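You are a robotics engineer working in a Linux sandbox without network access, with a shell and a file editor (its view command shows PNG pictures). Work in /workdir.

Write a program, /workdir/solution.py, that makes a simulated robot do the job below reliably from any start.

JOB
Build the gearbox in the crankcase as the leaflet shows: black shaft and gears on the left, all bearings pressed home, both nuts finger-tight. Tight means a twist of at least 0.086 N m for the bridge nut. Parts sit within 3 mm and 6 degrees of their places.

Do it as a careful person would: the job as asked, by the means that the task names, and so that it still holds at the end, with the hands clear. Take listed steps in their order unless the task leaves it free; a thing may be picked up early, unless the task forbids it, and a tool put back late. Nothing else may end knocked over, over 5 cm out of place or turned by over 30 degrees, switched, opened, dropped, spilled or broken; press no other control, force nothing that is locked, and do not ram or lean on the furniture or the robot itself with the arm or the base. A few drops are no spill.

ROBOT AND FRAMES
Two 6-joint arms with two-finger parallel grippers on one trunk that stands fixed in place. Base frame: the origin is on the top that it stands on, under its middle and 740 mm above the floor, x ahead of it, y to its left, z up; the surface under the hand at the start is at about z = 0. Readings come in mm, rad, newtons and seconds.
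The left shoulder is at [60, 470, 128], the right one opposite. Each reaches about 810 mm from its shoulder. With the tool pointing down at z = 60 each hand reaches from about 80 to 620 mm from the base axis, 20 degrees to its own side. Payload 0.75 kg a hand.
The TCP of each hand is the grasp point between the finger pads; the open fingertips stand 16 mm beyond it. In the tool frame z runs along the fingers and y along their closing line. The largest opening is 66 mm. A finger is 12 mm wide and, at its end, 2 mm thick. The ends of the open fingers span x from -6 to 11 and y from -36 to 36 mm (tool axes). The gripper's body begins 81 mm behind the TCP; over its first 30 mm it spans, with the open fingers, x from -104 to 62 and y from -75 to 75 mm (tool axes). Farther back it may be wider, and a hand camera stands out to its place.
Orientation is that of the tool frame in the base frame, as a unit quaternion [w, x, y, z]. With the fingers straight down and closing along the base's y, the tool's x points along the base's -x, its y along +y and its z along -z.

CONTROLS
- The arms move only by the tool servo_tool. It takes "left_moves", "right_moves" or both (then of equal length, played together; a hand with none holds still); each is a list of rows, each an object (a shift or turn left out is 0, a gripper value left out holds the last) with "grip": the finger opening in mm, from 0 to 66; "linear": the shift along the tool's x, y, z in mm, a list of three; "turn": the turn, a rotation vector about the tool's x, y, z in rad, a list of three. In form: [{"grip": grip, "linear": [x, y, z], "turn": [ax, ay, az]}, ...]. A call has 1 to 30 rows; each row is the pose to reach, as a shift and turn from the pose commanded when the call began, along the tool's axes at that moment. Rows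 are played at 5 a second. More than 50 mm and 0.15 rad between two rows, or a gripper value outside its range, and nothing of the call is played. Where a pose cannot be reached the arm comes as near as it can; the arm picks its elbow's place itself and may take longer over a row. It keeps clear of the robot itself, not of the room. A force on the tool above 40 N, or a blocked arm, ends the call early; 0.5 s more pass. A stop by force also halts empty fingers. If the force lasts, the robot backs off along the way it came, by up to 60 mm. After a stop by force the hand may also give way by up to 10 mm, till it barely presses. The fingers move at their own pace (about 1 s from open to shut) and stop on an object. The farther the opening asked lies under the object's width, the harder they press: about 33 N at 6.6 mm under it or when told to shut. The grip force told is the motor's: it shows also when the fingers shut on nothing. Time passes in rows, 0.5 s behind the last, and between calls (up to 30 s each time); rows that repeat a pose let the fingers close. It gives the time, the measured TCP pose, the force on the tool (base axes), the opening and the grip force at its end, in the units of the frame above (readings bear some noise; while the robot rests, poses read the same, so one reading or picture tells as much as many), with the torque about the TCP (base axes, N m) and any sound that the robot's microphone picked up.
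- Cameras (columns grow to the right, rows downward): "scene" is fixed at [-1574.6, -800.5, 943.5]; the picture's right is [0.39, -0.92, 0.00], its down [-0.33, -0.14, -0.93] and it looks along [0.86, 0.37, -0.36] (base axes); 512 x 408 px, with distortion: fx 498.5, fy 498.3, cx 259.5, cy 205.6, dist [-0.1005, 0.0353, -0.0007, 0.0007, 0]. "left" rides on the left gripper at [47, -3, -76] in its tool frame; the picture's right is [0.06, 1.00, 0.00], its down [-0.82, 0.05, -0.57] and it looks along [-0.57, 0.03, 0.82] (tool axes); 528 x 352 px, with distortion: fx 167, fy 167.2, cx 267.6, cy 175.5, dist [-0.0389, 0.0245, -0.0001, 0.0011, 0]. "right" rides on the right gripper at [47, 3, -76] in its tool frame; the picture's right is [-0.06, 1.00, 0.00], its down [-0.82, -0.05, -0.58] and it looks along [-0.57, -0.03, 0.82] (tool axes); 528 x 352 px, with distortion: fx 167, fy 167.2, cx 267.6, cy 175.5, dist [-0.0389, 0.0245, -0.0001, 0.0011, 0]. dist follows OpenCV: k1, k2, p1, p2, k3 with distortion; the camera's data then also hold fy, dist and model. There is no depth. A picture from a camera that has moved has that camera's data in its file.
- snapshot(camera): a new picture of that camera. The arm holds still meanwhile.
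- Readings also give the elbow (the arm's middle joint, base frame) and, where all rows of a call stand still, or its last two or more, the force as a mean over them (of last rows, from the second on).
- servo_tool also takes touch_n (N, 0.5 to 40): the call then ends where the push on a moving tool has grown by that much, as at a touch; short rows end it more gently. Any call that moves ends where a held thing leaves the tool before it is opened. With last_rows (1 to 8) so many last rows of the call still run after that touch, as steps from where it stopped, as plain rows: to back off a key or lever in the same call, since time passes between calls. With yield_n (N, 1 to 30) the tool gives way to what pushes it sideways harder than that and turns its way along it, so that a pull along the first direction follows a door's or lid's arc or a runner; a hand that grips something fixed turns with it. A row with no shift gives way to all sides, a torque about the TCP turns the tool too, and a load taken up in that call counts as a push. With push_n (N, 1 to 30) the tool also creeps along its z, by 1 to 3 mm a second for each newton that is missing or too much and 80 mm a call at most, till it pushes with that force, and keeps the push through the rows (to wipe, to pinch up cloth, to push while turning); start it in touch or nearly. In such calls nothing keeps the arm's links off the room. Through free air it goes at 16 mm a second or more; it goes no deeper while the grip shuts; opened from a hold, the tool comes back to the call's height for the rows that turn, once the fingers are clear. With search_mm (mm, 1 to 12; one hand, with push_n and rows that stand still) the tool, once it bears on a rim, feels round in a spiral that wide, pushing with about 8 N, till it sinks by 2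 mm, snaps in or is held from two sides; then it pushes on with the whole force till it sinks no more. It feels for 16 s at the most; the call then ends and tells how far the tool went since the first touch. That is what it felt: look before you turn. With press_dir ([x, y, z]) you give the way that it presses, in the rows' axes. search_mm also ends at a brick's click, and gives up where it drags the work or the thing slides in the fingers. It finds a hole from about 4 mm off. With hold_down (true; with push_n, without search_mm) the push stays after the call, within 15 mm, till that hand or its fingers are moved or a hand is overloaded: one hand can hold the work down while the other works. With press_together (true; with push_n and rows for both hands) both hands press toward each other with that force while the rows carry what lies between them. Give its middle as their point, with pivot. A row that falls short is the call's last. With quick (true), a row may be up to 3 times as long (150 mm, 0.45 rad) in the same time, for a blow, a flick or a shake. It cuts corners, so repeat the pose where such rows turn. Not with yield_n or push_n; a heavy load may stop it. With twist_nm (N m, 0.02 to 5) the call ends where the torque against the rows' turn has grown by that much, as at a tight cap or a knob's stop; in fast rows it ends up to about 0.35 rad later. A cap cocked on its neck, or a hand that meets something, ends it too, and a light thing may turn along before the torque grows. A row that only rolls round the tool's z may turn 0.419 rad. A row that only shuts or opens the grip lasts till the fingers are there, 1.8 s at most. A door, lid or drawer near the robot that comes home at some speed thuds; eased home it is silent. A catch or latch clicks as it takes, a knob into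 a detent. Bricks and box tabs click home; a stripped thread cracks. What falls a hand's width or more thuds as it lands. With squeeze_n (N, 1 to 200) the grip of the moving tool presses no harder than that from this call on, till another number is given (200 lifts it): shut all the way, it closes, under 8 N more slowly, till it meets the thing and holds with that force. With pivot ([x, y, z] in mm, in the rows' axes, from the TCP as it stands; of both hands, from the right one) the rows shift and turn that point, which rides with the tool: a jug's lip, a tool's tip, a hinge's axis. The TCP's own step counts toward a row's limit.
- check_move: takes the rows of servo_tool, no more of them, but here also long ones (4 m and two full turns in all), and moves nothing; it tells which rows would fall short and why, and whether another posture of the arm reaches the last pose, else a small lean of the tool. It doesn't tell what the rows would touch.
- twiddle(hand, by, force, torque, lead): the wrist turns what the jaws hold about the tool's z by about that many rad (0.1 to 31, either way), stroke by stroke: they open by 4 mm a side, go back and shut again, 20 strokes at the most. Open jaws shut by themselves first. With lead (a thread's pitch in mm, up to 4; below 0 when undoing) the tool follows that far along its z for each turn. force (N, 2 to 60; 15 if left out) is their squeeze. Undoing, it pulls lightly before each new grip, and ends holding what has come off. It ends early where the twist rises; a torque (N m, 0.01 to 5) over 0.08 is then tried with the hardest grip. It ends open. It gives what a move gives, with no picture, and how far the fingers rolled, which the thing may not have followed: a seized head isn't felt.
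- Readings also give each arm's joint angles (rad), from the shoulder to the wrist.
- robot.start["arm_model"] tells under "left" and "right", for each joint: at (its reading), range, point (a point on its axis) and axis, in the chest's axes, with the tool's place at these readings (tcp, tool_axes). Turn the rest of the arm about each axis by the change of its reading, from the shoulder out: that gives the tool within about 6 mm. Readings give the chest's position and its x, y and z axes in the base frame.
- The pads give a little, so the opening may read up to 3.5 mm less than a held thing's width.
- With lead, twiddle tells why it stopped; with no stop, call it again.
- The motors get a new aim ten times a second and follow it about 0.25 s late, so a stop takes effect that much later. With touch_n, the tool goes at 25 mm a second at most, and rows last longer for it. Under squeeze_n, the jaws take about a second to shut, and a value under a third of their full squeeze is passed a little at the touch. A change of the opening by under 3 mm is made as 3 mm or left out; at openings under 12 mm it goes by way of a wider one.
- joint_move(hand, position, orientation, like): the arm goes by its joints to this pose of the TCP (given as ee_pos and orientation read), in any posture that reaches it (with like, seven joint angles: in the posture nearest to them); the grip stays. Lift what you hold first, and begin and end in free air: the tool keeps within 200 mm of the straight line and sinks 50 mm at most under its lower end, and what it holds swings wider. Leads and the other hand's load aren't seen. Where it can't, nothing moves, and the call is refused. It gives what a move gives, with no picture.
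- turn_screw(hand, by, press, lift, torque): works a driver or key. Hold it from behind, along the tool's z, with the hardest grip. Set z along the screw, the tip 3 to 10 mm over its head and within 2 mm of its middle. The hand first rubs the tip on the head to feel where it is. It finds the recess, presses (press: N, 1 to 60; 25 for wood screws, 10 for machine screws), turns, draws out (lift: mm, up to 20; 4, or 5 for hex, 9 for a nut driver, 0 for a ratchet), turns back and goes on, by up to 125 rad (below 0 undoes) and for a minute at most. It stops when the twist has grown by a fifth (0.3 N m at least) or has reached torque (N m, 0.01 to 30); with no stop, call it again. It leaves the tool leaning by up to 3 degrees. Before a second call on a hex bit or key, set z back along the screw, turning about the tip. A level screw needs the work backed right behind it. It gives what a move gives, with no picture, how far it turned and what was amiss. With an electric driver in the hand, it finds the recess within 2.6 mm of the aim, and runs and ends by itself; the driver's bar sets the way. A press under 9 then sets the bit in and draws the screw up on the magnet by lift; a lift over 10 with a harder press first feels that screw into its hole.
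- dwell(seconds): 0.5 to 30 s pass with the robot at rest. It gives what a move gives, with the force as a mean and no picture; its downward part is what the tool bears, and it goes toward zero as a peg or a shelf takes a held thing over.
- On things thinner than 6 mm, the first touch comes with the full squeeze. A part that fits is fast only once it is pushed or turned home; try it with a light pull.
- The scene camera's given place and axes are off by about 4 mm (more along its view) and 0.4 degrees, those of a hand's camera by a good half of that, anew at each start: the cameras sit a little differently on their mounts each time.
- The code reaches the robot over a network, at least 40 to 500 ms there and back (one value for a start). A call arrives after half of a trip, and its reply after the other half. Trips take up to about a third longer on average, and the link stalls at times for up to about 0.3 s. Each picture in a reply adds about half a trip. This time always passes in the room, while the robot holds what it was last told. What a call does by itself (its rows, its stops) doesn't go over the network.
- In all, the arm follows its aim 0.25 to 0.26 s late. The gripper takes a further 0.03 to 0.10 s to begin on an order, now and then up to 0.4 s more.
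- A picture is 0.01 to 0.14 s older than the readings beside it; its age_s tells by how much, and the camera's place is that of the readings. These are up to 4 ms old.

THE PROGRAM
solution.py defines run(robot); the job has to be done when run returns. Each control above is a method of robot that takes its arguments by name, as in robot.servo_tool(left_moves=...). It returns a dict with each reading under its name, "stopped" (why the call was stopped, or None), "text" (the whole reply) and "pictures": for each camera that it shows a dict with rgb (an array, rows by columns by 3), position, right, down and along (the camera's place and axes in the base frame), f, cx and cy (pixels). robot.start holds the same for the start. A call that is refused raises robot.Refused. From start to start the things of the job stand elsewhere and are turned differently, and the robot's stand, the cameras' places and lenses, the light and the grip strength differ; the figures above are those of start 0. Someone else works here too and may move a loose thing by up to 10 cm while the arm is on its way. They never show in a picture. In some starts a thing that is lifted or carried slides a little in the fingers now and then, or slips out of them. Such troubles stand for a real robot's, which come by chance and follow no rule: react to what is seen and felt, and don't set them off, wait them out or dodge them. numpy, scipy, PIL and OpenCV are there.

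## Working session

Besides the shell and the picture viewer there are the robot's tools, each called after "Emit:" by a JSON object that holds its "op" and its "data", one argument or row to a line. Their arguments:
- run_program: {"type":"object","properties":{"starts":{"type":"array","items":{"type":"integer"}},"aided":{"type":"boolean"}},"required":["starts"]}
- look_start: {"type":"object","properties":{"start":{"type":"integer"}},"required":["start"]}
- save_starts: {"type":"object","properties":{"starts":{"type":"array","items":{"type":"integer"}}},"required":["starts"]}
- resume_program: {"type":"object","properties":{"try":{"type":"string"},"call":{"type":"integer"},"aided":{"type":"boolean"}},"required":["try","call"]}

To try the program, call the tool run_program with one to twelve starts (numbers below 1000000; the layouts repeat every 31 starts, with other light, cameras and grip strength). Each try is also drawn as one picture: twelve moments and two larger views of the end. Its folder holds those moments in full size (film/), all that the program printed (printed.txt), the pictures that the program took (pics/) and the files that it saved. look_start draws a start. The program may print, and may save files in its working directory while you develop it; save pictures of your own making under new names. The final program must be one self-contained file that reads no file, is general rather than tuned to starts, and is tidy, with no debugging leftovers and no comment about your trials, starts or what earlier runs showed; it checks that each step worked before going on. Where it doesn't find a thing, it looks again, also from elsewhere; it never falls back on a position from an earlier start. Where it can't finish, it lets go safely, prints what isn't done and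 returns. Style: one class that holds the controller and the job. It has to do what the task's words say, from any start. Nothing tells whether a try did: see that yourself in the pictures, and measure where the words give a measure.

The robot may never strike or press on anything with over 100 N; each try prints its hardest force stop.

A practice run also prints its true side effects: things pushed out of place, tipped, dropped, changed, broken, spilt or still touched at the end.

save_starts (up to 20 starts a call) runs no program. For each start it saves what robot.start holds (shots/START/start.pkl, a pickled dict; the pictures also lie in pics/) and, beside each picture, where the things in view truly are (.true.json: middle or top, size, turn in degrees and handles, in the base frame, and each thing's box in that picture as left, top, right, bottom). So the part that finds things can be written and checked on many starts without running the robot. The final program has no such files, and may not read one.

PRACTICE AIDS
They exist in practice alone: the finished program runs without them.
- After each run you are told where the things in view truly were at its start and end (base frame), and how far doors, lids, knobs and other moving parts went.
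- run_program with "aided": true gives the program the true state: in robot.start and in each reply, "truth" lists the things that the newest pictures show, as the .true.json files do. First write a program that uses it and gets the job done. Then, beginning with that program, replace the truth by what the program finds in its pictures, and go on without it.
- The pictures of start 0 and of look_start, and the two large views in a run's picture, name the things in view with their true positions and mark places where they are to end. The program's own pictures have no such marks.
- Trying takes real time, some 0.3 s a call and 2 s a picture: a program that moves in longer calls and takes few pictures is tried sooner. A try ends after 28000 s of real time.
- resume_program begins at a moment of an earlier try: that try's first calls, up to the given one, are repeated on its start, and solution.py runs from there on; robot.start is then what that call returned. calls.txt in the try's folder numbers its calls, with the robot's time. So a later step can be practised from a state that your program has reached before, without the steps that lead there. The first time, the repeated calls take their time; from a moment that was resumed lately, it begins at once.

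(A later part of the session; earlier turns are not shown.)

```bash
cd /workdir; cat src/40* src/45* src/50*
```

```text
class Gearbox:
    """The controller of the two arms, and the job."""

    def __init__(self, robot):
        self.robot = robot
        self.arms = [self.new_arm(side) for side in ("left", "right")]
        self.case, self.case_views, self.snapped = None, [], False
        self.things, self.fitted, self.sightings, self.duds, self.leads = [], [], [], [], {}
        self.far_bench, self.walls = np.zeros(FAR_BENCH.shape[:2]), []
        self.note(robot.start)
        for arm in self.arms:
            arm.command = arm.angles.copy()
            arm.mount = invert(chain(arm, arm.angles)[0]) @ camera_of(robot.start["pictures"][arm.side])

    # Moving.

    def new_arm(self, side):
        model, chest = self.robot.start["arm_model"][side], np.round(self.robot.start["chest position"])
        points = np.array(model["point"])[JOINTS] + chest
        return Record(side=side, sign=1 if side == "left" else -1, axes=unit(np.array(model["axis"])[JOINTS]),
                      points=points, zero=np.array(model["at"])[JOINTS], limits=np.array(model["range"])[JOINTS],
                      tool=pose(model["tcp"] + chest, square(model["tool_axes"])), shoulder=points[1],
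                      calibration=np.zeros(len(CALIBRATION_SPREAD)), held=None, load=None, way=None, parked=False,
                      sense=np.sign(np.dot(model["axis"][6], model["tool_axes"][2])), tip=TIP * Z,
                      ways=np.zeros(6), steps=0, fix=pose(), midline=0.0)

    def note(self, reply):
        """Takes over a reply's readings; the tool's pose gives steadier angles than the joints' own."""
        for arm in self.arms:
            w, x, y, z = reply[arm.side + "_orientation"]
            tool = pose(reply[arm.side + "_ee_pos"], Rotation.from_quat([x, y, z, w]).as_matrix())
            angles = np.array(reply[arm.side + "_joint angles"])[JOINTS]
            solved = solve_chain(arm, tool, angles)
            arm.angles = angles if solved is None else solved
            arm.width = reply[arm.side + "_gripper_width"]
            arm.force = np.array(reply[arm.side + "_wrist_force"])

    def call(self, control, **arguments):
        self.reply = getattr(self.robot, control)(**arguments)
        self.note(self.reply)
        self.snapped |= "snap" in self.reply["text"]
        return self.reply["stopped"]

    def play(self, arm, waypoints, grip=None, rest=1, stride=45.0, **options):
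        """Commands the arm through these joint angles; gives the reason if it was stopped."""
        path, arm.steps = [arm.command], 0
        for goal in waypoints:
            path += list(np.linspace(path[-1], goal, rows_between(arm, path[-1], goal, stride) + 1)[1:])
        path = path[1:] or path
        for first in range(0, len(path), 20):
            chunk = path[first:first + 20] + [path[-1]] * (rest if first + 20 >= len(path) else 0)
            origin = invert(chain(arm, arm.command)[0])
            steps = [origin @ chain(arm, angles)[0] for angles in chunk]
            rows = [{"linear": step[:3, 3].tolist(), "turn": turn_vector(step[:3, :3]).tolist()} for step in steps]
            if grip is not None:
                rows = [dict(row, grip=float(grip)) for row in rows]
            stopped = self.call("servo_tool", **{arm.side + "_moves": rows}, **options)
            arm.command = arm.angles.copy() if stopped else chunk[-1]
            if arm.load and arm.width < PARTS[arm.load.name].width - 5:
                raise Failure(f"the {self.lose(arm).name} slipped in the fingers")
            if stopped:
                return stopped
        return None

    def roll(self, arm, *angles, pace=.4, **options):
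        """Turns the hand about its own axis to one angle after the other; gives the reason if it was stopped."""
        rows = [{"turn": [0, 0, part]} for start, end in zip((0, *angles), angles)
                for part in np.linspace(start, end, 2 + int(abs(end - start) / pace))[1:].tolist()]
        stopped = self.call("servo_tool", **{arm.side + "_moves": rows + rows[-1:]}, **options)
        arm.command = arm.angles.copy() if stopped else arm.command + np.eye(6)[5] * angles[-1] * arm.sense
        return stopped

    def reach(self, arm, goal):
        angles = joint_angles(arm, goal, 15)
        if angles is None:
            raise Failure(f"the {arm.side} arm is at the end of its reach")
        return angles

    def shift(self, arm, goal, force=(0, 0, 0), via=(), **options):
        """Moves to the goal, each joint being commanded past it by its friction and by what the force takes."""
        angles, start = self.reach(arm, goal), via[-1] if len(via) else arm.angles
        tool, axes, points = chain(arm, angles)
        load = twists(axes, points, tool[:3, 3])[:3].T @ force / STIFFNESS
        ahead = angles + load - start
        lead = np.sign(ahead) * DEAD_BAND * (np.abs(ahead) > STILL)
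        return self.play(arm, [*via, start + lead, angles + load + lead], **options)

    def steer(self, arm, goal, via=(), **options):
        """A move in free air, after which the way that each joint went tells where its command lies."""
        start = via[-1] if len(via) else arm.angles
        stopped = self.shift(arm, goal, via=via, **options)
        if not stopped and np.linalg.norm(arm.force * (.5, .5, 1)) > CONTACT:
            return "blocked"
        if not stopped:
            arm.ways = np.sign(arm.angles - start) * (np.abs(arm.angles - start) > 2 * STILL)
            arm.command = arm.angles + np.where(arm.ways, arm.ways * DEAD_BAND,
                                                np.clip(arm.command - arm.angles, -DEAD_BAND, DEAD_BAND))
        return stopped

    def lower(self, arm, goal, *heights, **options):
        """Comes down to these heights over the goal, step by step, and gives how far it is off the last.

        The joints keep their ways, so that their slack stays the same and the scatter of the steps averages out.
        Waist and shoulder would lose a small turn in their friction; the other joints make up for them."""
        for height in heights:
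            stop, start, steps = shifted(goal, Z * height), arm.angles, min(arm.steps + 1, 4)
            angles, shoulder = self.reach(arm, stop), self.reach(arm, goal)[1] - start[1]
            still, sinking = np.zeros(6, bool), shoulder > -3 * DEAD_BAND[1]
            still[0] = abs(angles[0] - start[0]) < (1.5 if steps == 1 else 4) * DEAD_BAND[0]
            still[1] = sinking and (angles[1] < start[1] if arm.ways[1] > 0 else shoulder < DEAD_BAND[1])
            tool, axes, points = chain(arm, angles + arm.calibration[5:11])
            slopes = twists(axes, points, carry(tool, arm.tip)) * np.array([1, 1, 1, 20, 20, 20])[:, None]
            angles[~still] += np.linalg.lstsq(slopes[:, ~still], slopes @ ((angles - start) * still), rcond=None)[0]
            ways = np.where(np.abs(angles - start) > REVERSAL, np.sign(angles - start), arm.ways)
            ways[1] = 1 if sinking else -1
            arm.ways = np.where(still, arm.ways, ways)
            held = np.r_[(arm.command[0] + start[0]) / 2, arm.command[1:]]
            self.play(arm, [np.where(still, held, angles + ways * DEAD_BAND)], **{"stride": 10, **options})
            going = ((arm.angles - start) * ways > 2 * STILL) & ~still
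            slack = arm.command - arm.angles
            error = ways * going * DEAD_BAND - slack
            arm.command = np.where(going | (DEAD_BAND < DEAD_BAND[0]), arm.command + error / np.r_[1, [steps] * 5],
                                   arm.angles + np.clip(slack, -DEAD_BAND, DEAD_BAND))
            arm.steps = steps
        return carry(self.tool(arm), arm.tip) - carry(stop, arm.tip)

    # Keeping clear.

    def fixtures(self):
        """The solids of the robot and the gearbox."""
        found = [solid(pose(600 * Z), 50, 600)] + ([] if self.case is None else case_solids(self.case))
        for arm in self.arms:
            foot = arm.shoulder * (1, 1, 0)
            found += [solid(pose(foot + 75 * Z), 115, 75), solid(pose(foot + 190 * Z), 85, 190)]
        return found + [body for thing in self.fitted for body in solids_of(PARTS[thing.name], thing.frame)]

    def solids(self, skip=None, walls=True):
        """All that stands on the bench, as far as it is known."""
        found = self.fixtures() + self.walls * walls
        for thing in self.things:
            if thing is not skip and not any(thing is arm.load for arm in self.arms):
                found += solids_of(PARTS[thing.name], thing.frame)
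        return np.array(found)

    def shape(self, arm, grip=None):
        """Balls that fill the hand and its load, in the tool's frame, while the fingers move to that opening."""
        if arm.load:
            return np.r_[hand_balls(arm.width), carry_balls(arm.held, balls_of(PARTS[arm.load.name]))]
        grip = arm.width if grip is None else grip
        widths = np.linspace(grip, arm.width, 1 + int((abs(grip - arm.width) + 17) / 20))
        return np.vstack([hand_balls(width) for width in widths])

    def raised(self, arm, angles, height):
        """The joint angles with the hand and its load over that height, drawn in if need be."""
        tool = true_tool(arm, angles)
        balls = carry_balls(tool, self.shape(arm))
        rise = max(0, height - (balls[:, 2] - balls[:, 3]).min())
        inward = unit((arm.shoulder - tool[:3, 3]) * (1, 1, 0))
        for drawn in range(0, 200, 20):
            found = joint_angles(arm, shifted(tool, Z * rise + inward * drawn))
            if found is not None:
                return found
        return angles

    def home(self, arm):
        return tool_pose(arm.shoulder * (1, 1, 0) + (270, -40 * arm.sign, 265), 0)

    def route(self, arm, angles, gap, heights):
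        """The stops of the lowest way to these joint angles that keeps its margin, which is less next to its ends."""
        def spare(via):
            stops = [arm.angles, *via, angles]
            path = np.vstack([np.linspace(a, b, 2 + rows_between(arm, a, b, 18)) for a, b in zip(stops, stops[1:])])
            gaps = np.array([gap(posture) for posture in path])
            places = np.array([chain(arm, posture)[0][:2, 3] for posture in path])
            margins = [gaps[end] - 2 + .15 * np.linalg.norm(places - places[end], axis=1) for end in (0, -1)]
            return (gaps - np.minimum(MARGIN, np.min(margins, 0))).min()

        routes = [[]] if len(heights) > 1 else []
        for height in heights:
            up, over = self.raised(arm, arm.angles, height), self.raised(arm, angles, height)
            routes += [[up], [over], [up, over]] if len(heights) > 1 else [[up, over]]
        routes.append([up, joint_angles(arm, self.home(arm)), over])
        via = next((route for route in routes if spare(route) > 0), None)
        return [stop for stop in (max(routes, key=spare) if via is None else via) for _ in range(2)]

    def travel(self, arm, goal, grip=None, room=-np.inf):
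        """Goes to a pose if it has that room, by a high way if the low one proves blocked; tells whether it did."""
        angles, shape = joint_angles(arm, goal), self.shape(arm, grip)
        solids = np.r_[self.solids(), [solid(pose(), 3000, 100)]]

        def gap(posture):
            return clearance(arm_balls(arm, posture, shape), solids)

        if angles is None or gap(angles) < room:
            return False
        for other in self.arms:
            if other is not arm and not other.parked:
                self.park(other)
        arm.parked = False
        return any(not self.steer(arm, goal, via=self.route(arm, angles, gap, heights), rest=3, grip=grip)
                   for heights in (ROUTE_HEIGHTS, ROUTE_HEIGHTS[-1:]))

    def park(self, arm):
        arm.parked = True
        self.travel(arm, self.home(arm))
        arm.parked = True

    # Looking and calibrating.

    def look(self, arm):
        """A new picture of the arm's camera, with where that camera truly is."""
        picture = self.robot.snapshot(camera=arm.side)["pictures"][arm.side]
        angles = solve_chain(arm, camera_of(picture) @ invert(arm.mount), arm.angles)
        if angles is not None:
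            arm.angles = angles
        lens = Record(focal=np.array([picture["f"], picture["fy"]]), centre=np.array([picture["cx"], picture["cy"]]),
                      distortion=picture["dist"])
        rgb = np.asarray(picture["rgb"], np.float32)
        view = Record(arm=arm, angles=arm.angles, width=arm.width, camera=true_camera(arm, arm.angles)[0],
                      lens=lens, rgb=rgb, colours=against_bench(rgb), screens=np.array(self.fixtures()))
        view.clear = clear_of_fingers(view)
        return view

    def look_from(self, arm, position, yaw, lean=0.0, roll=0.0):
        goal = tool_pose(position, yaw, lean) @ pose(axes=turn(X * roll))
        return self.look(arm) if self.travel(arm, goal) else None

    def record(self, view, marks, rays):
        """Keeps rays to bolt holes (by number) or parts for the calibration, and fits it anew."""
        if marks:
            self.sightings.append(Record(arm=view.arm, angles=view.angles, marks=marks, rays=np.array(rays)))
            self.calibrate()
            view.camera = true_camera(view.arm, view.angles)[0]

    def calibrate(self):
        """Fits both arms' errors and the places of the crankcase and the parts to all the sightings."""
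        size = len(CALIBRATION_SPREAD)
        parts = {id(mark): mark for seen in self.sightings for mark in seen.marks if isinstance(mark, Record)}
        columns = {key: 2 * size + 3 + 2 * index for index, key in enumerate(parts)}
        spread = np.r_[CALIBRATION_SPREAD, CALIBRATION_SPREAD, np.full(3 + 2 * len(parts), 1e3)]
        for scale in (8, 2, .8, .8):
            normal, pull = np.diag(spread ** -2), np.zeros(len(spread))
            pull[:2 * size] = -np.concatenate([arm.calibration for arm in self.arms]) / spread[:2 * size] ** 2
            holes = bolt_holes(self.case)
            for seen in self.sightings:
                camera, slopes = true_camera(seen.arm, seen.angles)
                points = np.array([mark.frame[:3, 3] if id(mark) in parts else holes[mark] for mark in seen.marks])
                rays = seen.rays @ camera[:3, :3].T
                hits = camera[:3, 3] + rays * ((points[:, 2] - camera[2, 3]) / rays[:, 2])[:, None]
                doubt = np.linalg.norm(hits - camera[:3, 3], axis=1) / -rays[:, 2] / 900 + .15
                weights = robust(np.linalg.norm(points - hits, axis=1), scale * doubt / .4) / doubt
                for axis in (0, 1):
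                    rows, first = np.zeros((len(points), len(spread))), 0 if seen.arm is self.arms[0] else size
                    rows[:, first:first + size] = plane_slopes(camera, hits, np.eye(3)[[axis] * len(hits)]) @ slopes
                    for row, mark, point in zip(rows, seen.marks, points):
                        if id(mark) in parts:
                            row[columns[id(mark)] + axis] = -1
                        else:
                            row[2 * size + axis] = -1
                            row[2 * size + 2] = -np.cross(Z, point - self.case[:3, 3])[axis]
                    rows *= weights[:, None]
                    normal += rows.T @ rows
                    pull += rows.T @ ((points - hits)[:, axis] * weights)
            change = np.linalg.solve(normal, pull)
            for index, arm in enumerate(self.arms):
                arm.calibration = arm.calibration + change[index * size:(index + 1) * size]
            x, y, yaw = change[2 * size:2 * size + 3]
            self.case = nudged(self.case, np.array([x, y, 0, 0, 0, yaw]))
            for key, part in parts.items():
                part.frame = shifted(part.frame, np.r_[change[columns[key]:columns[key] + 2], 0])

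    def sight_case(self, view):
        """Records the bolt holes that show in the view; gives their number."""
        if self.case is not None and sum(seen.arm is view.arm for seen in self.sightings) >= 3:
            rays = track_bolt_holes(view, self.case, 8)
        else:
            centre = np.r_[CASE_AHEAD, view.camera[1, 3], 0] if self.case is None else self.case[:3, 3]
            match = match_bolt_holes(view, centre, 230)
            if match is None:
                return 0
            rays = match[1]
            if self.case is None:
                self.case = match[0]
        self.record(view, list(rays), list(rays.values()))
        return len(rays)

    def sight_rings(self, view):
        """Lists the ringed parts that show in the view, and records them."""
        found = self.list_rings(view, RINGED)
        self.record(view, [thing for thing, _ in found], [rays_to(view, frame[:3, 3]) for _, frame in found])

    def find_case(self, arm):
        """Scans along the bench till the crankcase's holes show."""
        first = [] if self.case is None else [self.case[1, 3]] * 2
        for index, side in enumerate(first + [arm.sign * side for side in (60, -60, 180, 0, 120, -120, 260, -180)]):
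            for swing in (-.6, .9):
                view = self.look_at(np.array([CASE_AHEAD, side, RIM_Z]), arm.sign * swing * (1 + index % 2), [arm], 150)
                if view and self.sight_case(view):
                    return True
        return False

    def survey(self, arm):
        """Views of the crankcase and of the arm's half of the bench, with the wrist turned all ways."""
        if not self.find_case(arm):
            raise Failure("the crankcase was not found", ATTEMPTS // 2)
        views = []
        for stand in CASE_STANDS + BENCH_STANDS:
            ahead, side, swing, lean, roll = stand
            if stand in CASE_STANDS:
                point = carry(self.case, (ahead, arm.sign * side, RIM_Z))
                view = self.look_at(point, arm.sign * swing, [arm], 135, lean, arm.sign * roll)
            else:
                view = self.look_from(arm, (ahead, arm.sign * side, 170), arm.sign * swing, lean, arm.sign * roll)
            if view:
                self.sight_case(view)
                self.sight_rings(view)
                views.append(view)
        return views
```

```bash
cd /workdir; cat src/55* src/60*
```

```text
    # Choosing the arm and its grip.

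    def best_grip(self, way, site, solids, width=None):
        """The cost and the yaw of the best way to hold a part at a site, and on its way out of there."""
        arm, kind, best = way.arm, PARTS[site.name], (np.inf, None)
        hand = hand_balls(width or opening(site))
        for yaw in np.arange(0, 2 * np.pi - .01, np.pi if kind.length or abs(site.frame[2, 2]) < .7 else np.pi / 12):
            goal, lift = grip_pose(kind, site.frame, yaw, way, site.floor)
            if (carry(goal, BODY[:, :3])[:, 2] - BODY[:, 3]).min() < 8:
                continue
            out = way_out(site, goal)
            passing = [carry_balls(shifted(goal, out * up), hand) for up in np.arange(0, site.rise, 15)]
            gap = clearance(np.vstack(passing), solids)
            if site.slant and width is None:
                passing = [carry_balls(shifted(site.frame, out * up), balls_of(kind))
                           for up in np.arange(12, site.rise, 8)]
                gap = min(gap, clearance(np.vstack(passing), solids) + 3)
            lean = np.arccos(min(1, -goal[2, 2]))
            cost = 20 / (gap + .5) + way.upright * lean ** 2 + .1 * lift ** 2 if gap > 0 else np.inf
            if cost < best[0]:
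                low, high = (joint_angles(arm, shifted(goal, out * up)) for up in (0, site.rise - lift))
                if low is not None and high is not None:
                    best = min(best, (cost + strain(arm, high), yaw), key=lambda entry: entry[0])
        return best

    def fittings(self, step, leans):
        """The ways to put a part in its place, cheapest first."""
        solids, found = self.solids(), []
        for arm, lean in product(self.arms, leans):
            way = Record(arm=arm, lean=lean, depth=step.depth, upright=step.upright)
            cost, way.yaw = self.best_grip(way, step, solids)
            way.cost, way.upright = 2 * cost, 0
            if way.yaw is not None:
                found.append(way)
        if not found:
            raise Failure(f"the place of the {step.name} is out of reach")
        return sorted(found, key=lambda way: way.cost)

    def best_pick(self, site, ways, solids):
        """Of the ways to fit a part, the one that is best with picking it up at that site: cost, yaw, way."""
        best = (np.inf, None, None)
        for way in ways:
            if way.cost < best[0]:
                cost, yaw = self.best_grip(way, site, solids)
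                best = min(best, (cost + way.cost, yaw, way), key=lambda entry: entry[0])
        return best

    def free_spots(self, thing, tilt, giver, taker):
        """Poses on the bench with room for a thing at that tilt, those that suit both arms first."""
        kind, solids, found = PARTS[thing.name], self.solids(thing), []
        balls = balls_of(kind)
        for point in grid((270, 0, 0), 420, 30).reshape(-1, 3):
            reaches = [np.linalg.norm((point - arm.shoulder)[:2]) for arm in (giver, taker)]
            if 100 < point[0] < 450 and abs(point[1]) < 430 and 230 < min(reaches) and max(reaches) < 600:
                x, y, _ = point - giver.shoulder if toppled(thing) else taker.shoulder - point
                for yaw in np.arctan2(y, x) + np.array([0, .5, -.5] if kind.length or tilt else [0]):
                    frame = resting(kind, point, yaw, tilt)
                    gap = clearance(carry_balls(frame, balls), solids)
                    if gap > 12:
                        found.append((max(max(reaches), 380) + 2500 / min(gap, 60), frame))
        return [frame for _, frame in sorted(found, key=lambda entry: entry[0])]

    def best_spot(self, thing, lift, ways):
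        """Where to set down a thing that is held that way, to be fitted in one of these if any: cost, yaw, spot.

        A shaft is laid on its side where the grip allows it.
        A toppled part is turned a good way back and will fall the rest."""
        solids, best, tried = self.solids(thing), (np.inf, None, None), 0
        sideways = (ways or abs(lift.lean) >= SIDE_LEAN) if "shaft" in thing.name else thing.frame[2, 2] < -.6
        tilt = side_tilt(PARTS[thing.name]) if sideways else .55 * toppled(thing)
        for spot in self.free_spots(thing, tilt, lift.arm, (ways or [lift])[0].arm)[:60]:
            site = thing_of(thing.name, spot)
            cost, yaw = self.best_grip(lift, site, solids)
            if cost < best[0] - (ways[0].cost if ways else 0):
                cost += self.best_pick(site, ways, solids)[0] if ways else 0
                best = min(best, (cost, yaw, spot), key=lambda entry: entry[0])
            tried += best[0] < np.inf
            if tried > 10:
                break
        return best

    def lifts(self, site, depths, width=None):
        """The ways to get at a site with either arm and at any lean, cheapest first, as (cost, yaw, way)."""
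        ways = [Record(arm=arm, lean=lean, depth=depth, upright=3)
                for arm, lean, depth in product(self.arms, LEANS, depths)]
        picks = [(*self.best_grip(way, site, self.solids(site), width), way) for way in ways]
        return sorted((pick for pick in picks if pick[0] < np.inf), key=lambda pick: pick[0])

    def relay(self, thing, ways):
        """Brings a thing to a free spot from which it can be fitted in one of these ways, or at least to some spot."""
        depths = np.add(PARTS[thing.name].depth, (0, 14, -10) if thing.slant and "shaft" in thing.name else (0,))
        for onward, (_, yaw, lift) in product((ways, []), self.lifts(thing, depths)):
            _, down, spot = self.best_spot(thing, lift, onward)
            if spot is not None:
                self.take(thing, lift, yaw)
                self.put_down(lift.arm, spot, down)
                return
        self.forget(thing, dud=True)
        if thing.slant or self.examine(thing.name, thing.frame):
            self.drag(thing)
        raise Failure(f"the fingers could not get round the {thing.name}")

    def fetch(self, step):
        """Takes the step's part into the hand that is to fit it; gives the way to fit it."""
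        if not self.search(step.name) and not self.loose(step.name):
            self.duds = []
            raise Failure(f"the {step.name} was not found", ATTEMPTS // 2)
        ways = self.fittings(step, step.leans)
        picks = [(*self.best_pick(thing, ways, self.solids(thing)), thing) for thing in self.loose(step.name)]
        cost, yaw, way, thing = min(picks, key=lambda pick: (lowest(PARTS[step.name], pick[3].frame) < 20, pick[0]))
        if toppled(thing) or thing.vague:
            self.relay(thing, ways * thing.vague)
            raise Failure(f"the {step.name} had to be laid down anew")
        if cost > ways[0].cost + step.relay:
            self.relay(thing, ways)
            cost, yaw, way = self.best_pick(thing, ways, self.solids(thing))
        if way is None:
            raise Failure(f"the {step.name} lies awkwardly")
        self.take(thing, way, yaw)
        return way

    # Picking up and carrying.

    def tool(self, arm):
        return true_tool(arm, arm.angles)

    def withdraw(self, arm, rise, way=Z, **options):
        self.steer(arm, shifted(self.tool(arm), way * rise), stride=12, **options)

    def take(self, thing, way, yaw):
        """Picks up a thing that is about where the list has it."""
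        arm, kind = way.arm, PARTS[thing.name]
        depth, goal = kind.radius if lies(thing.frame) else way.depth, grip_pose(kind, thing.frame, yaw, way)[0]
        out, rise = way_out(thing, goal), max(thing.rise, depth + 15)
        if not self.travel(arm, shifted(goal, out * rise), grip=opening(thing)):
            raise Failure(f"the way to the {thing.name} is blocked")
        frame = measure(self.look(arm), kind, [shifted(thing.frame, shift) for shift in (0 * Z, *circle(6) * 4)], FLAT)
        if frame is not None and not thing.vague:
            thing.frame, goal = frame, grip_pose(kind, frame, yaw, way, thing.floor)[0]
        elif not (thing.slant or toppled(thing)):
            self.forget(thing, dud=True)
            raise Failure(f"the {thing.name} is not where it was")
        far, near = np.arange(depth + 23, thing.rise - 15, 15)[::-1], np.linspace(depth + 2, 0, 2 + int(depth / 15))
        for height in (*far, depth + 8, *near):
            lag = self.lower(arm, shifted(goal, (out - Z) * height), height)
        for tolerance in (.8, 1.5, 1.5):
            lag = self.lower(arm, goal, 0) if abs(lag[2]) > tolerance else lag
        self.play(arm, [], grip=0, rest=3, squeeze_n=200)
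        if -4.5 < arm.width - kind.width < 1.5 + 3 * toppled(thing):
            arm.load, arm.way, arm.held = thing, way, invert(self.tool(arm)) @ thing.frame
            arm.held[1, 3] = arm.midline
            self.withdraw(arm, thing.rise, out, **{"touch_n": 20} if thing.slant else {})
            if not thing.slant or self.tool(arm)[2, 3] > goal[2, 3] + thing.rise - 15:
                thing.floor, thing.rise, thing.slant = None, HOVER, False
                return
            self.steer(arm, goal, stride=12)
            self.unload(arm)
        self.play(arm, [], grip=opening(thing), rest=2)
        self.withdraw(arm, rise, out)
        self.forget(thing, dud=True)
        raise Failure(f"the {thing.name} could not be picked up")

    def drag(self, thing):
        """Draws a thing towards the open, with the shut fingertips pressed on it."""
        kind, solids = PARTS[thing.name], self.solids()
        centre, foot = middle(kind, thing.frame), lowest(kind, thing.frame)
        around = solids[solids[:, 14] - solids[:, 11] > foot + 3]
        shift = max(circle(16) * 25, key=lambda shift: gaps_to(centre + np.outer((.2, .5, 1), shift), around).sum())
        site = thing_of(thing.name, pose(centre + Z * (centre[2] - foot)), rise=55, slant=True)
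        for _, yaw, way in self.lifts(site, [0], SHUT)[:1]:
            arm, goal = way.arm, grip_pose(kind, site.frame, yaw, way)[0]
            out = way_out(site, goal)
            if self.travel(arm, shifted(goal, out * site.rise), grip=SHUT):
                arm.fix = pose()
                self.lower(arm, shifted(goal, (out - Z) * 30), 30)
                self.lower(arm, shifted(goal, (out - Z) * 8), 8)
                self.sink(arm, goal, (2, -2, -5, -8))
                self.shift(arm, shifted(self.tool(arm), shift), force=-4 * Z, stride=5, touch_n=15)
                self.withdraw(arm, site.rise, out)

    def carrying(self, arm, frame, yaw):
        """The tool's pose, about at this yaw to the frame, that holds its load in the frame's place."""
        axis = DOWN @ arm.held[:3, 2]
        tool = pose(axes=turn(Z * yaw) @ turn(unit(np.cross(axis, Z) + 1e-9) * np.arccos(min(1, axis[2]))) @ DOWN)
        if PARTS[arm.load.name].length:
            tool = pose(axes=turn(-Z * wrap(heading(tool @ arm.held), np.pi))) @ tool
        return frame @ shifted(tool, -(tool @ arm.held)[:3, 3])

    def measure_load(self, arm, view):
        """Notes how the load sits in the fingers, where it may have swivelled or slid; tells whether it was seen."""
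        kind, tool = PARTS[arm.load.name], view.camera @ invert(true_mount(arm))
        pads = tool @ pose((kind.pad, 0, TIP))
        frames = [shifted(pads @ pose(axes=turn(Y * swivel)) @ invert(pads) @ tool @ arm.held, -Z * slide)
                  for slide in (0, 4, 8) for swivel in (0, .25, -.25)]
        frame = measure(view, kind, frames, SHAFT_IN_HAND if "shaft" in arm.load.name else IN_HAND, pads)
        if frame is not None:
            arm.held = invert(tool) @ frame
            if kind.rings:
                arm.midline = (arm.midline + arm.held[1, 3]) / 2
        return frame is not None

    def bring(self, arm, frame, rise, yaw):
        """Carries the load to that height over the frame's place, looks at it, and gives the tool's goal."""
        if not self.travel(arm, self.carrying(arm, shifted(frame, Z * rise), yaw)):
            raise Failure(f"the way of the {arm.load.name} is blocked")
        self.measure_load(arm, self.sight_site(arm))
        return self.carrying(arm, frame, yaw)

    def unload(self, arm):
        thing = arm.load
        thing.frame, arm.load, arm.tip = self.tool(arm) @ arm.held, None, TIP * Z
        return thing

    def let_go(self, arm, spare):
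        """Opens the fingers by that much more than their load's width; gives the thing."""
        thing = self.unload(arm)
        self.play(arm, [], grip=min(OPEN, PARTS[thing.name].width + spare), rest=2)
        return thing

    def lose(self, arm):
        """After a slip: gives up the load. What the fingers have caught again is first lowered till it rests."""
        thing = self.unload(arm)
        self.forget(thing)
        if arm.width > 3:
            arm.fix, tool = pose(), self.tool(arm)
            sunk = self.sink(arm, tool, -np.arange(3, min(40, tip_height(tool, arm.width)), 3))
            self.play(arm, [], grip=opening(thing), rest=2)
            self.withdraw(arm, 30 - sunk)
        return thing

    def put_down(self, arm, frame, yaw):
        """Sets the load down on the bench."""
        goal = self.bring(arm, frame, HOVER, yaw)
        arm.fix = pose()
        self.sink(arm, goal, (6, max(-.5, 1 - tip_height(goal, arm.width))))
        thing = self.let_go(arm, 12)
        thing.frame = shifted(frame, (thing.frame - frame)[:3, 3] * (1, 1, 0))
        self.withdraw(arm, HOVER)
        if thing.vague or tilt_of(frame) > .1 and "shaft" not in thing.name:
            self.forget(thing)

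    def sight_site(self, arm):
        """Looks at the bolt holes from where the hand is, and notes the move that puts the arm's model right."""
        view = self.look(arm)
        rays, believed = track_bolt_holes(view, self.case, 4), view.camera
        if len(rays) >= 2:
            view.camera, _ = refine_camera(view, np.array(list(rays.values())), bolt_holes(self.case)[list(rays)],
                                           [1] * 3 + [.003] * 3)
        arm.fix = believed @ invert(view.camera)
        return view

    def sink(self, arm, goal, heights, turning=()):
        """Comes down through these heights over the goal till something is in the way; gives the height reached.

        At the heights for turning, the hand turns to and fro, so that splines find each other."""
        height = lag = 0
        for height in heights:
            for _ in range(3):
                lag = self.lower(arm, arm.fix @ goal, height)[2]
                if lag < LAG or arm.force[2] > BEARING:
                    break
            if height in turning:
                before = self.tool(arm)[2, 3]
                self.roll(arm, .6, -.6, 0, pace=.11)
                lag += self.tool(arm)[2, 3] - before
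            if lag > LAG:
                break
        return height + lag

    def push(self, arm, goal, force):
        """Presses straight down at the goal, slowly harder till something snaps, and lifts off."""
        goal = arm.fix @ goal
        self.lower(arm, goal, 6, 1.5)
        angles = self.reach(arm, goal)
        tool, axes, points = chain(arm, angles)
        load = -twists(axes, points, carry(tool, arm.tip))[2] / STIFFNESS
        start = arm.command + angles - arm.angles
        for level in np.arange(0, force - 1, 5):
            stopped = self.play(arm, [start + load * (level + more) for more in (2.5, 5)], rest=2)
            if stopped or self.snapped:
                break
        self.shift(arm, shifted(goal, 10 * Z), via=[] if stopped else [start], stride=10)
```

```bash
cd /workdir; cat src/52* src/70*
```

```text
    # Finding the parts.

    def sight_bench(self, view):
        """Puts up walls where the far side of the bench is hidden by something unlisted, such as the leaflet."""
        seen = in_sight(view, FAR_BENCH) & (np.linalg.norm(FAR_BENCH - view.camera[:3, 3], axis=2) < 500)
        listed = gaps_to(FAR_BENCH + 3 * Z, self.solids(walls=False)) < 6
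        self.far_bench += seen * (np.maximum(sample(view, tinted(view.colours, BENCH_TINT), FAR_BENCH), listed) - .4)
        hidden = ndimage.binary_opening(self.far_bench <= 0, np.ones((4, 17)))
        fronts, self.walls = np.where(hidden.any(0), hidden.argmax(0), -9), []
        for run in np.split(np.arange(len(fronts)), np.flatnonzero(np.abs(np.diff(fronts)) > 3) + 1):
            if len(run) > 8 and fronts[run[0]] >= 0:
                x, y, _ = FAR_BENCH[fronts[run], run].T
                foot = pose((x.mean(), y.mean(), 0), turn(-Z * np.polyfit(y, x, 1)[0]) @ turn(Y * LEAFLET_LEAN))
                self.walls.append(solid(foot @ pose((22, 0, 310)), 5, 310, 55, np.ptp(y) + 5))

    def doubts(self, name, frame):
        """How often a part was thought to be in this place and was not."""
        return sum(dud == name and np.linalg.norm(middle(PARTS[name], frame) - place) < 10 for dud, place in self.duds)

    def vacant(self, name, frame):
        """Whether a part could be in this place, most of which nothing else takes up."""
        axis = carry(frame, np.outer(np.linspace(-.1, -.9, 5), Z * PARTS[name].height))
        return np.median(gaps_to(axis, self.solids(walls=False))) > 0 and not self.doubts(name, frame)

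    def list_rings(self, view, names):
        """Enters those of these ringed parts that show in the view into the list; gives each with its pose as seen."""
        found = []
        for name, _, guess in rings_in(view, names, view.camera[:3, 3] * (1, 1, 0), min(300, 1.2 * view.camera[2, 3])):
            frame = measure(view, PARTS[name], [guess], FLAT)
            if frame is not None:
                alike = [thing for thing in self.loose(name) if np.linalg.norm(thing.frame[:3, 3] - frame[:3, 3]) < 25]
                if not alike and self.vacant(name, frame):
                    alike = [thing_of(name, frame)]
                    self.things += alike
                found += [(thing, frame) for thing in alike[:1]]
        return found

    def guesses(self, views, name, points):
        """Lists of (score, frame) for a part, the likelier ways for it to stand first, each with its spread."""
        kind = PARTS[name]
        if "shaft" in name:
            yield FLAT, [(.6, resting(kind, carry(board.frame, (x, 0, 0)) * (1, 1, 0) + BOARD_FOOT * Z))
                         for board in self.loose("board") for x in (-BOARD_HOLE, BOARD_HOLE)]
        yield FLAT, shapes_in(views, kind, 0, points)
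        if "shaft" in name:
            tilts = side_tilt(kind) - np.array([0, .25])
            yield ASKEW, [shape for tilt in tilts for shape in shapes_in(views, kind, tilt, points)]
            yield ASKEW, shapes_in(views, kind, tilts[0], points + PARTS["board"].height * Z)

    def list_shapes(self, views, name, points):
        """Enters the missing parts of that name into the list, if their silhouettes show on a grid of the bench.

        Gives the places where they show less clearly."""
        kind, fits = PARTS[name], []
        for spread, shapes in self.guesses(views, name, points):
            for score, frame in islice((shape for shape in distinct(kind, shapes) if self.vacant(name, shape[1])), 10):
                frame, share = agreement(views, kind, frame, spread)
                fits.append((share + score / 2, frame))
            fits.sort(key=lambda fit: -fit[0])
            for score, frame in fits:
                if score > kind.sure and self.missing(name) and self.vacant(name, frame):
                    self.things.append(thing_of(name, frame))
            if not self.missing(name):
                break
        return [middle(kind, frame) * (1, 1, 0) for _, frame in distinct(kind, fits) if self.vacant(name, frame)]

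    def loose(self, name):
        return [thing for thing in self.things if thing.name == name]

    def missing(self, name):
        return PARTS[name].count > sum(thing.name == name for thing in self.things + self.fitted)

    def forget(self, thing, dud=False):
        """Takes a thing off the list; the search for it will begin at its last place."""
        place = middle(PARTS[thing.name], thing.frame)
        self.things = [other for other in self.things if other is not thing]
        self.leads[thing.name] = [place * (1, 1, 0)]
        self.duds += [(thing.name, place)] * dud

    def look_at(self, point, swing=0.0, arms=None, height=155, lean=0.0, roll=0.0):
        """A view from over a point, from the side that swing chooses; None where no arm gets there."""
        for arm in arms or sorted(self.arms, key=lambda arm: np.linalg.norm(point - arm.shoulder)):
            x, y, _ = point - arm.shoulder
            for more, turned in ((0, 0), (.25, 0), (0, 1), (0, -1), (.5, 0), (.75, 0), (.5, -swing)):
                wrist = pose(axes=turn(X * roll) @ turn(-Z * (swing + turned)))
                goal = tool_pose(point, np.arctan2(y, x), lean + more) @ wrist
                if self.travel(arm, goal @ pose(-Z * height / np.cos(lean + more)), grip=OPEN, room=10):
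                    return self.look(arm)
        return None

    def look_round(self, point, heights):
        """Slantwise views of a point from all sides, from the first of the heights that has room.

        The crankshaft's hole is left out of them, since it looks like a black part."""
        views, arms = [], sorted(self.arms, key=lambda arm: np.linalg.norm(point - arm.shoulder))
        for yaw in np.arange(-2.5, 2.6, 1.25):
            for height, arm, lean in product(heights, arms, (.4, .2, 0, -.25)):
                if self.travel(arm, tool_pose(point, yaw, lean) @ pose(-Z * height), grip=OPEN, room=12):
                    views.append(self.sight_site(arm))
                    views[-1].clear &= clear_of(views[-1], [carry(self.case, circle(16) * CRANK_HOLE + CRANK)])
                    break
        return views

    def strays(self, name, point, half, heights, guesses=()):
        """The likeliest poses of a part within half of a point, however it lies there, as (score, frame)."""
        kind, views, fits = PARTS[name], self.look_round(point, heights), []
        if len(views) > 1:
            found = strays_in(views, kind, point, half, self.solids(walls=False), posts_of(self.case))
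            for score, frame in [*guesses, *islice(distinct(kind, found), 10)]:
                frame, share = agreement(views, kind, frame, ANYHOW)
                fits.append((share + score / 2, righted(kind, frame)))
        known = np.array([middle(PARTS[thing.name], thing.frame) for thing in self.things + self.fitted])
        return [(score, frame) for score, frame in distinct(kind, fits)
                if self.doubts(name, frame) < 3 and np.linalg.norm(known - middle(kind, frame), axis=1).min() > 6]

    def examine(self, name, guess):
        """Looks closely at where a part seems to be; gives it as it lies, or None."""
        kind = PARTS[name]
        fits = self.strays(name, middle(kind, guess), 18, np.array([70, 110, 150]) + kind.height / 2, [(.7, guess)])
        if not fits or fits[0][0] < kind.sure:
            return None
        frame = fits[0][1]
        centre, foot = middle(kind, frame), lowest(kind, frame)
        propped = clearance(carry_balls(frame, balls_of(kind)), self.solids(walls=False)) < 4
        if foot < 3 and tilt_of(frame) < (.15 if propped else .7):
            return thing_of(name, resting(kind, centre * (1, 1, 0), heading(frame)))
        if np.linalg.norm((posts_of(self.case) - centre)[:, :2], axis=1).min() < 8:
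            return thing_of(name, frame, rise=max(20, 140 - foot))
        return thing_of(name, frame, rise=55, slant=True) if foot > 20 else thing_of(name, frame)

    def scan(self, name, points, swings):
        """Looks from over these points for parts on the bench. Once the work has begun, they may have toppled."""
        views = []
        for point, swing in product(points, swings):
            view = self.missing(name) and self.look_at(point, swing)
            if view:
                views.append(view)
                self.sight_bench(view)
                self.list_rings(view, list(filter(self.missing, RINGED)))
                known = len(self.things)
                if not PARTS[name].rings:
                    self.list_shapes(views[-6:], name, grid(point, 260, MAP_STEP))
                if self.fitted:
                    self.things, fresh = self.things[:known], self.things[known:]
                    self.things += [not lies(thing.frame) and self.examine(name, thing.frame) or thing
                                    for thing in fresh]

    def hunt(self, name, points):
        """Looks round these points for parts that have fallen and lie anyhow."""
        for point in points:
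            if self.missing(name):
                for score, frame in self.strays(name, point * (1, 1, 0) + RIM_Z * Z, 125, (140, 170))[:3]:
                    if score > .55 and self.missing(name):
                        thing = self.examine(name, frame)
                        self.things += [thing] if thing else []
                        self.duds += [] if thing else [(name, middle(PARTS[name], frame))]

    def compare(self, name):
        """Looks for a steel shaft in the crankcase, whose colour it has, by taking the survey's views anew."""
        pairs = [(view, self.look(view.arm)) for view in sorted(self.case_views, key=lambda view: view.arm.sign)
                 if self.travel(view.arm, true_tool(view.arm, view.angles), grip=OPEN, room=10)]
        kind, case = PARTS[name], case_solids(self.case)
        points = grid(carry(self.case, (45, 0, RIM_Z - 2)), 150, MAP_STEP)
        fitted = [body for thing in self.fitted for body in solids_of(PARTS[thing.name], thing.frame)]
        bare = (gaps_to(points - 18 * Z, case) < 4) & (gaps_to(points - 8 * Z, fitted) > 2)
        for _, point, yaw in streaks_in(brightening(pairs, points) * bare, kind, points):
            frame = bedded(kind, point, yaw, case + fitted)
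            if self.doubts(name, frame) < 2:
                self.things.append(thing_of(name, frame, rise=55, slant=True, vague=True))
                return

    def search(self, name):
        """Looks for the missing parts of that name, first where they are likely to be; tells whether all were found."""
        likely, crankcase = self.leads.get(name, []), carry(self.case, 45 * X)
        centre = likely[0] if self.fitted and likely else crankcase

        def bench(step):
            points = [point for point in grid((320, 0, 0), 680, step).reshape(-1, 3) if 70 < point[0] < 600]
            return sorted(points, key=lambda point: np.linalg.norm(point - centre))

        near = [point for point in likely if np.linalg.norm(point - crankcase) > 110] + [crankcase] * bool(likely)
        self.scan(name, likely, (.8, -.8, 2.2))
        if name == "output shaft" and self.fitted and self.missing(name):
            self.compare(name)
        self.hunt(name, near if self.fitted else [])
        self.scan(name, bench(170), (.8, -.8))
        self.hunt(name, ([] if self.fitted else near) + bench(225)[:2 if "shaft" in name else None])
        return not self.missing(name)

    def take_stock(self, views):
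        """Lists the parts without rings that show in these views of the whole bench.

        Of ringed parts that are listed too often, those seen least are dropped first."""
        marks = [id(mark) for seen in self.sightings for mark in seen.marks]
        for name in RINGED:
            for thing in sorted(self.loose(name), key=lambda thing: -marks.count(id(thing)))[PARTS[name].count:]:
                self.forget(thing)
        for view in views:
            view.camera = true_camera(view.arm, view.angles)[0]
        self.case_views = sorted(views, key=lambda view: -merit(view, bolt_holes(self.case)).sum())[:12]
        bench = grid((350, 0, 0), 760, MAP_STEP)
        for name in SHAPED:
            self.leads[name] = self.list_shapes(views, name, bench[np.abs(bench[:, 0, 0] - 350) < 330])[:2]
        for view in views:
            self.sight_bench(view)

    def explore(self):
        """Calibrates the arms and lists what lies on the bench."""
        self.take_stock([view for arm in self.arms for view in self.survey(arm)])

    # The job.

    def recover(self):
        """After a step that failed: sets down what a hand still holds."""
        for arm in self.arms:
            if arm.load:
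                _, yaw, spot = self.best_spot(arm.load, arm.way, [])
                if spot is None:
                    self.lose(arm)
                else:
                    self.put_down(arm, spot, yaw)

    def clear_fallen(self, step):
        """Lays a shaft that lies on its side where it is easy to take, since it may hide or pin another part."""
        for thing in self.loose(step.name):
            if lies(thing.frame):
                place = thing.frame[:3, 3] * (1, 1, 0)
                self.relay(thing, self.fittings(step, step.leans))
                view = self.look_at(place)
                if view:
                    self.list_rings(view, list(filter(self.missing, RINGED)))

    def attempt(self, action, *arguments):
        """Tries an action again and again, with empty hands; tells whether it worked."""
        used = 0
        while used < ATTEMPTS:
            try:
                self.recover()
                action(*arguments)
                return True
            except (Failure, self.robot.Refused) as failure:
                used += getattr(failure, "weight", 1)
                print(f"Trouble: {failure}.")
        return False

    def lay_out(self, steps):
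        """Makes sure that every part is on the list before the first one is fitted."""
        for step in steps:
            step.frame = self.case @ step.place
        for step in steps:
            if "shaft" in step.name:
                self.search(step.name)
                self.attempt(self.clear_fallen, step)
        for name in dict.fromkeys(step.name for step in steps):
            self.search(name)

    def retire(self):
        for arm in self.arms:
            self.park(arm)

    def run(self):
        steps = leaflet_steps()
        if self.attempt(self.explore) and self.attempt(self.lay_out, steps):
            while steps and self.attempt(self.fit, steps[0]):
                steps.pop(0)
        self.attempt(self.retire)
        print(f"Not fitted: {', '.join(step.name for step in steps)}." if steps else "The gearbox is built.")


def run(robot):
    Gearbox(robot).run()
```

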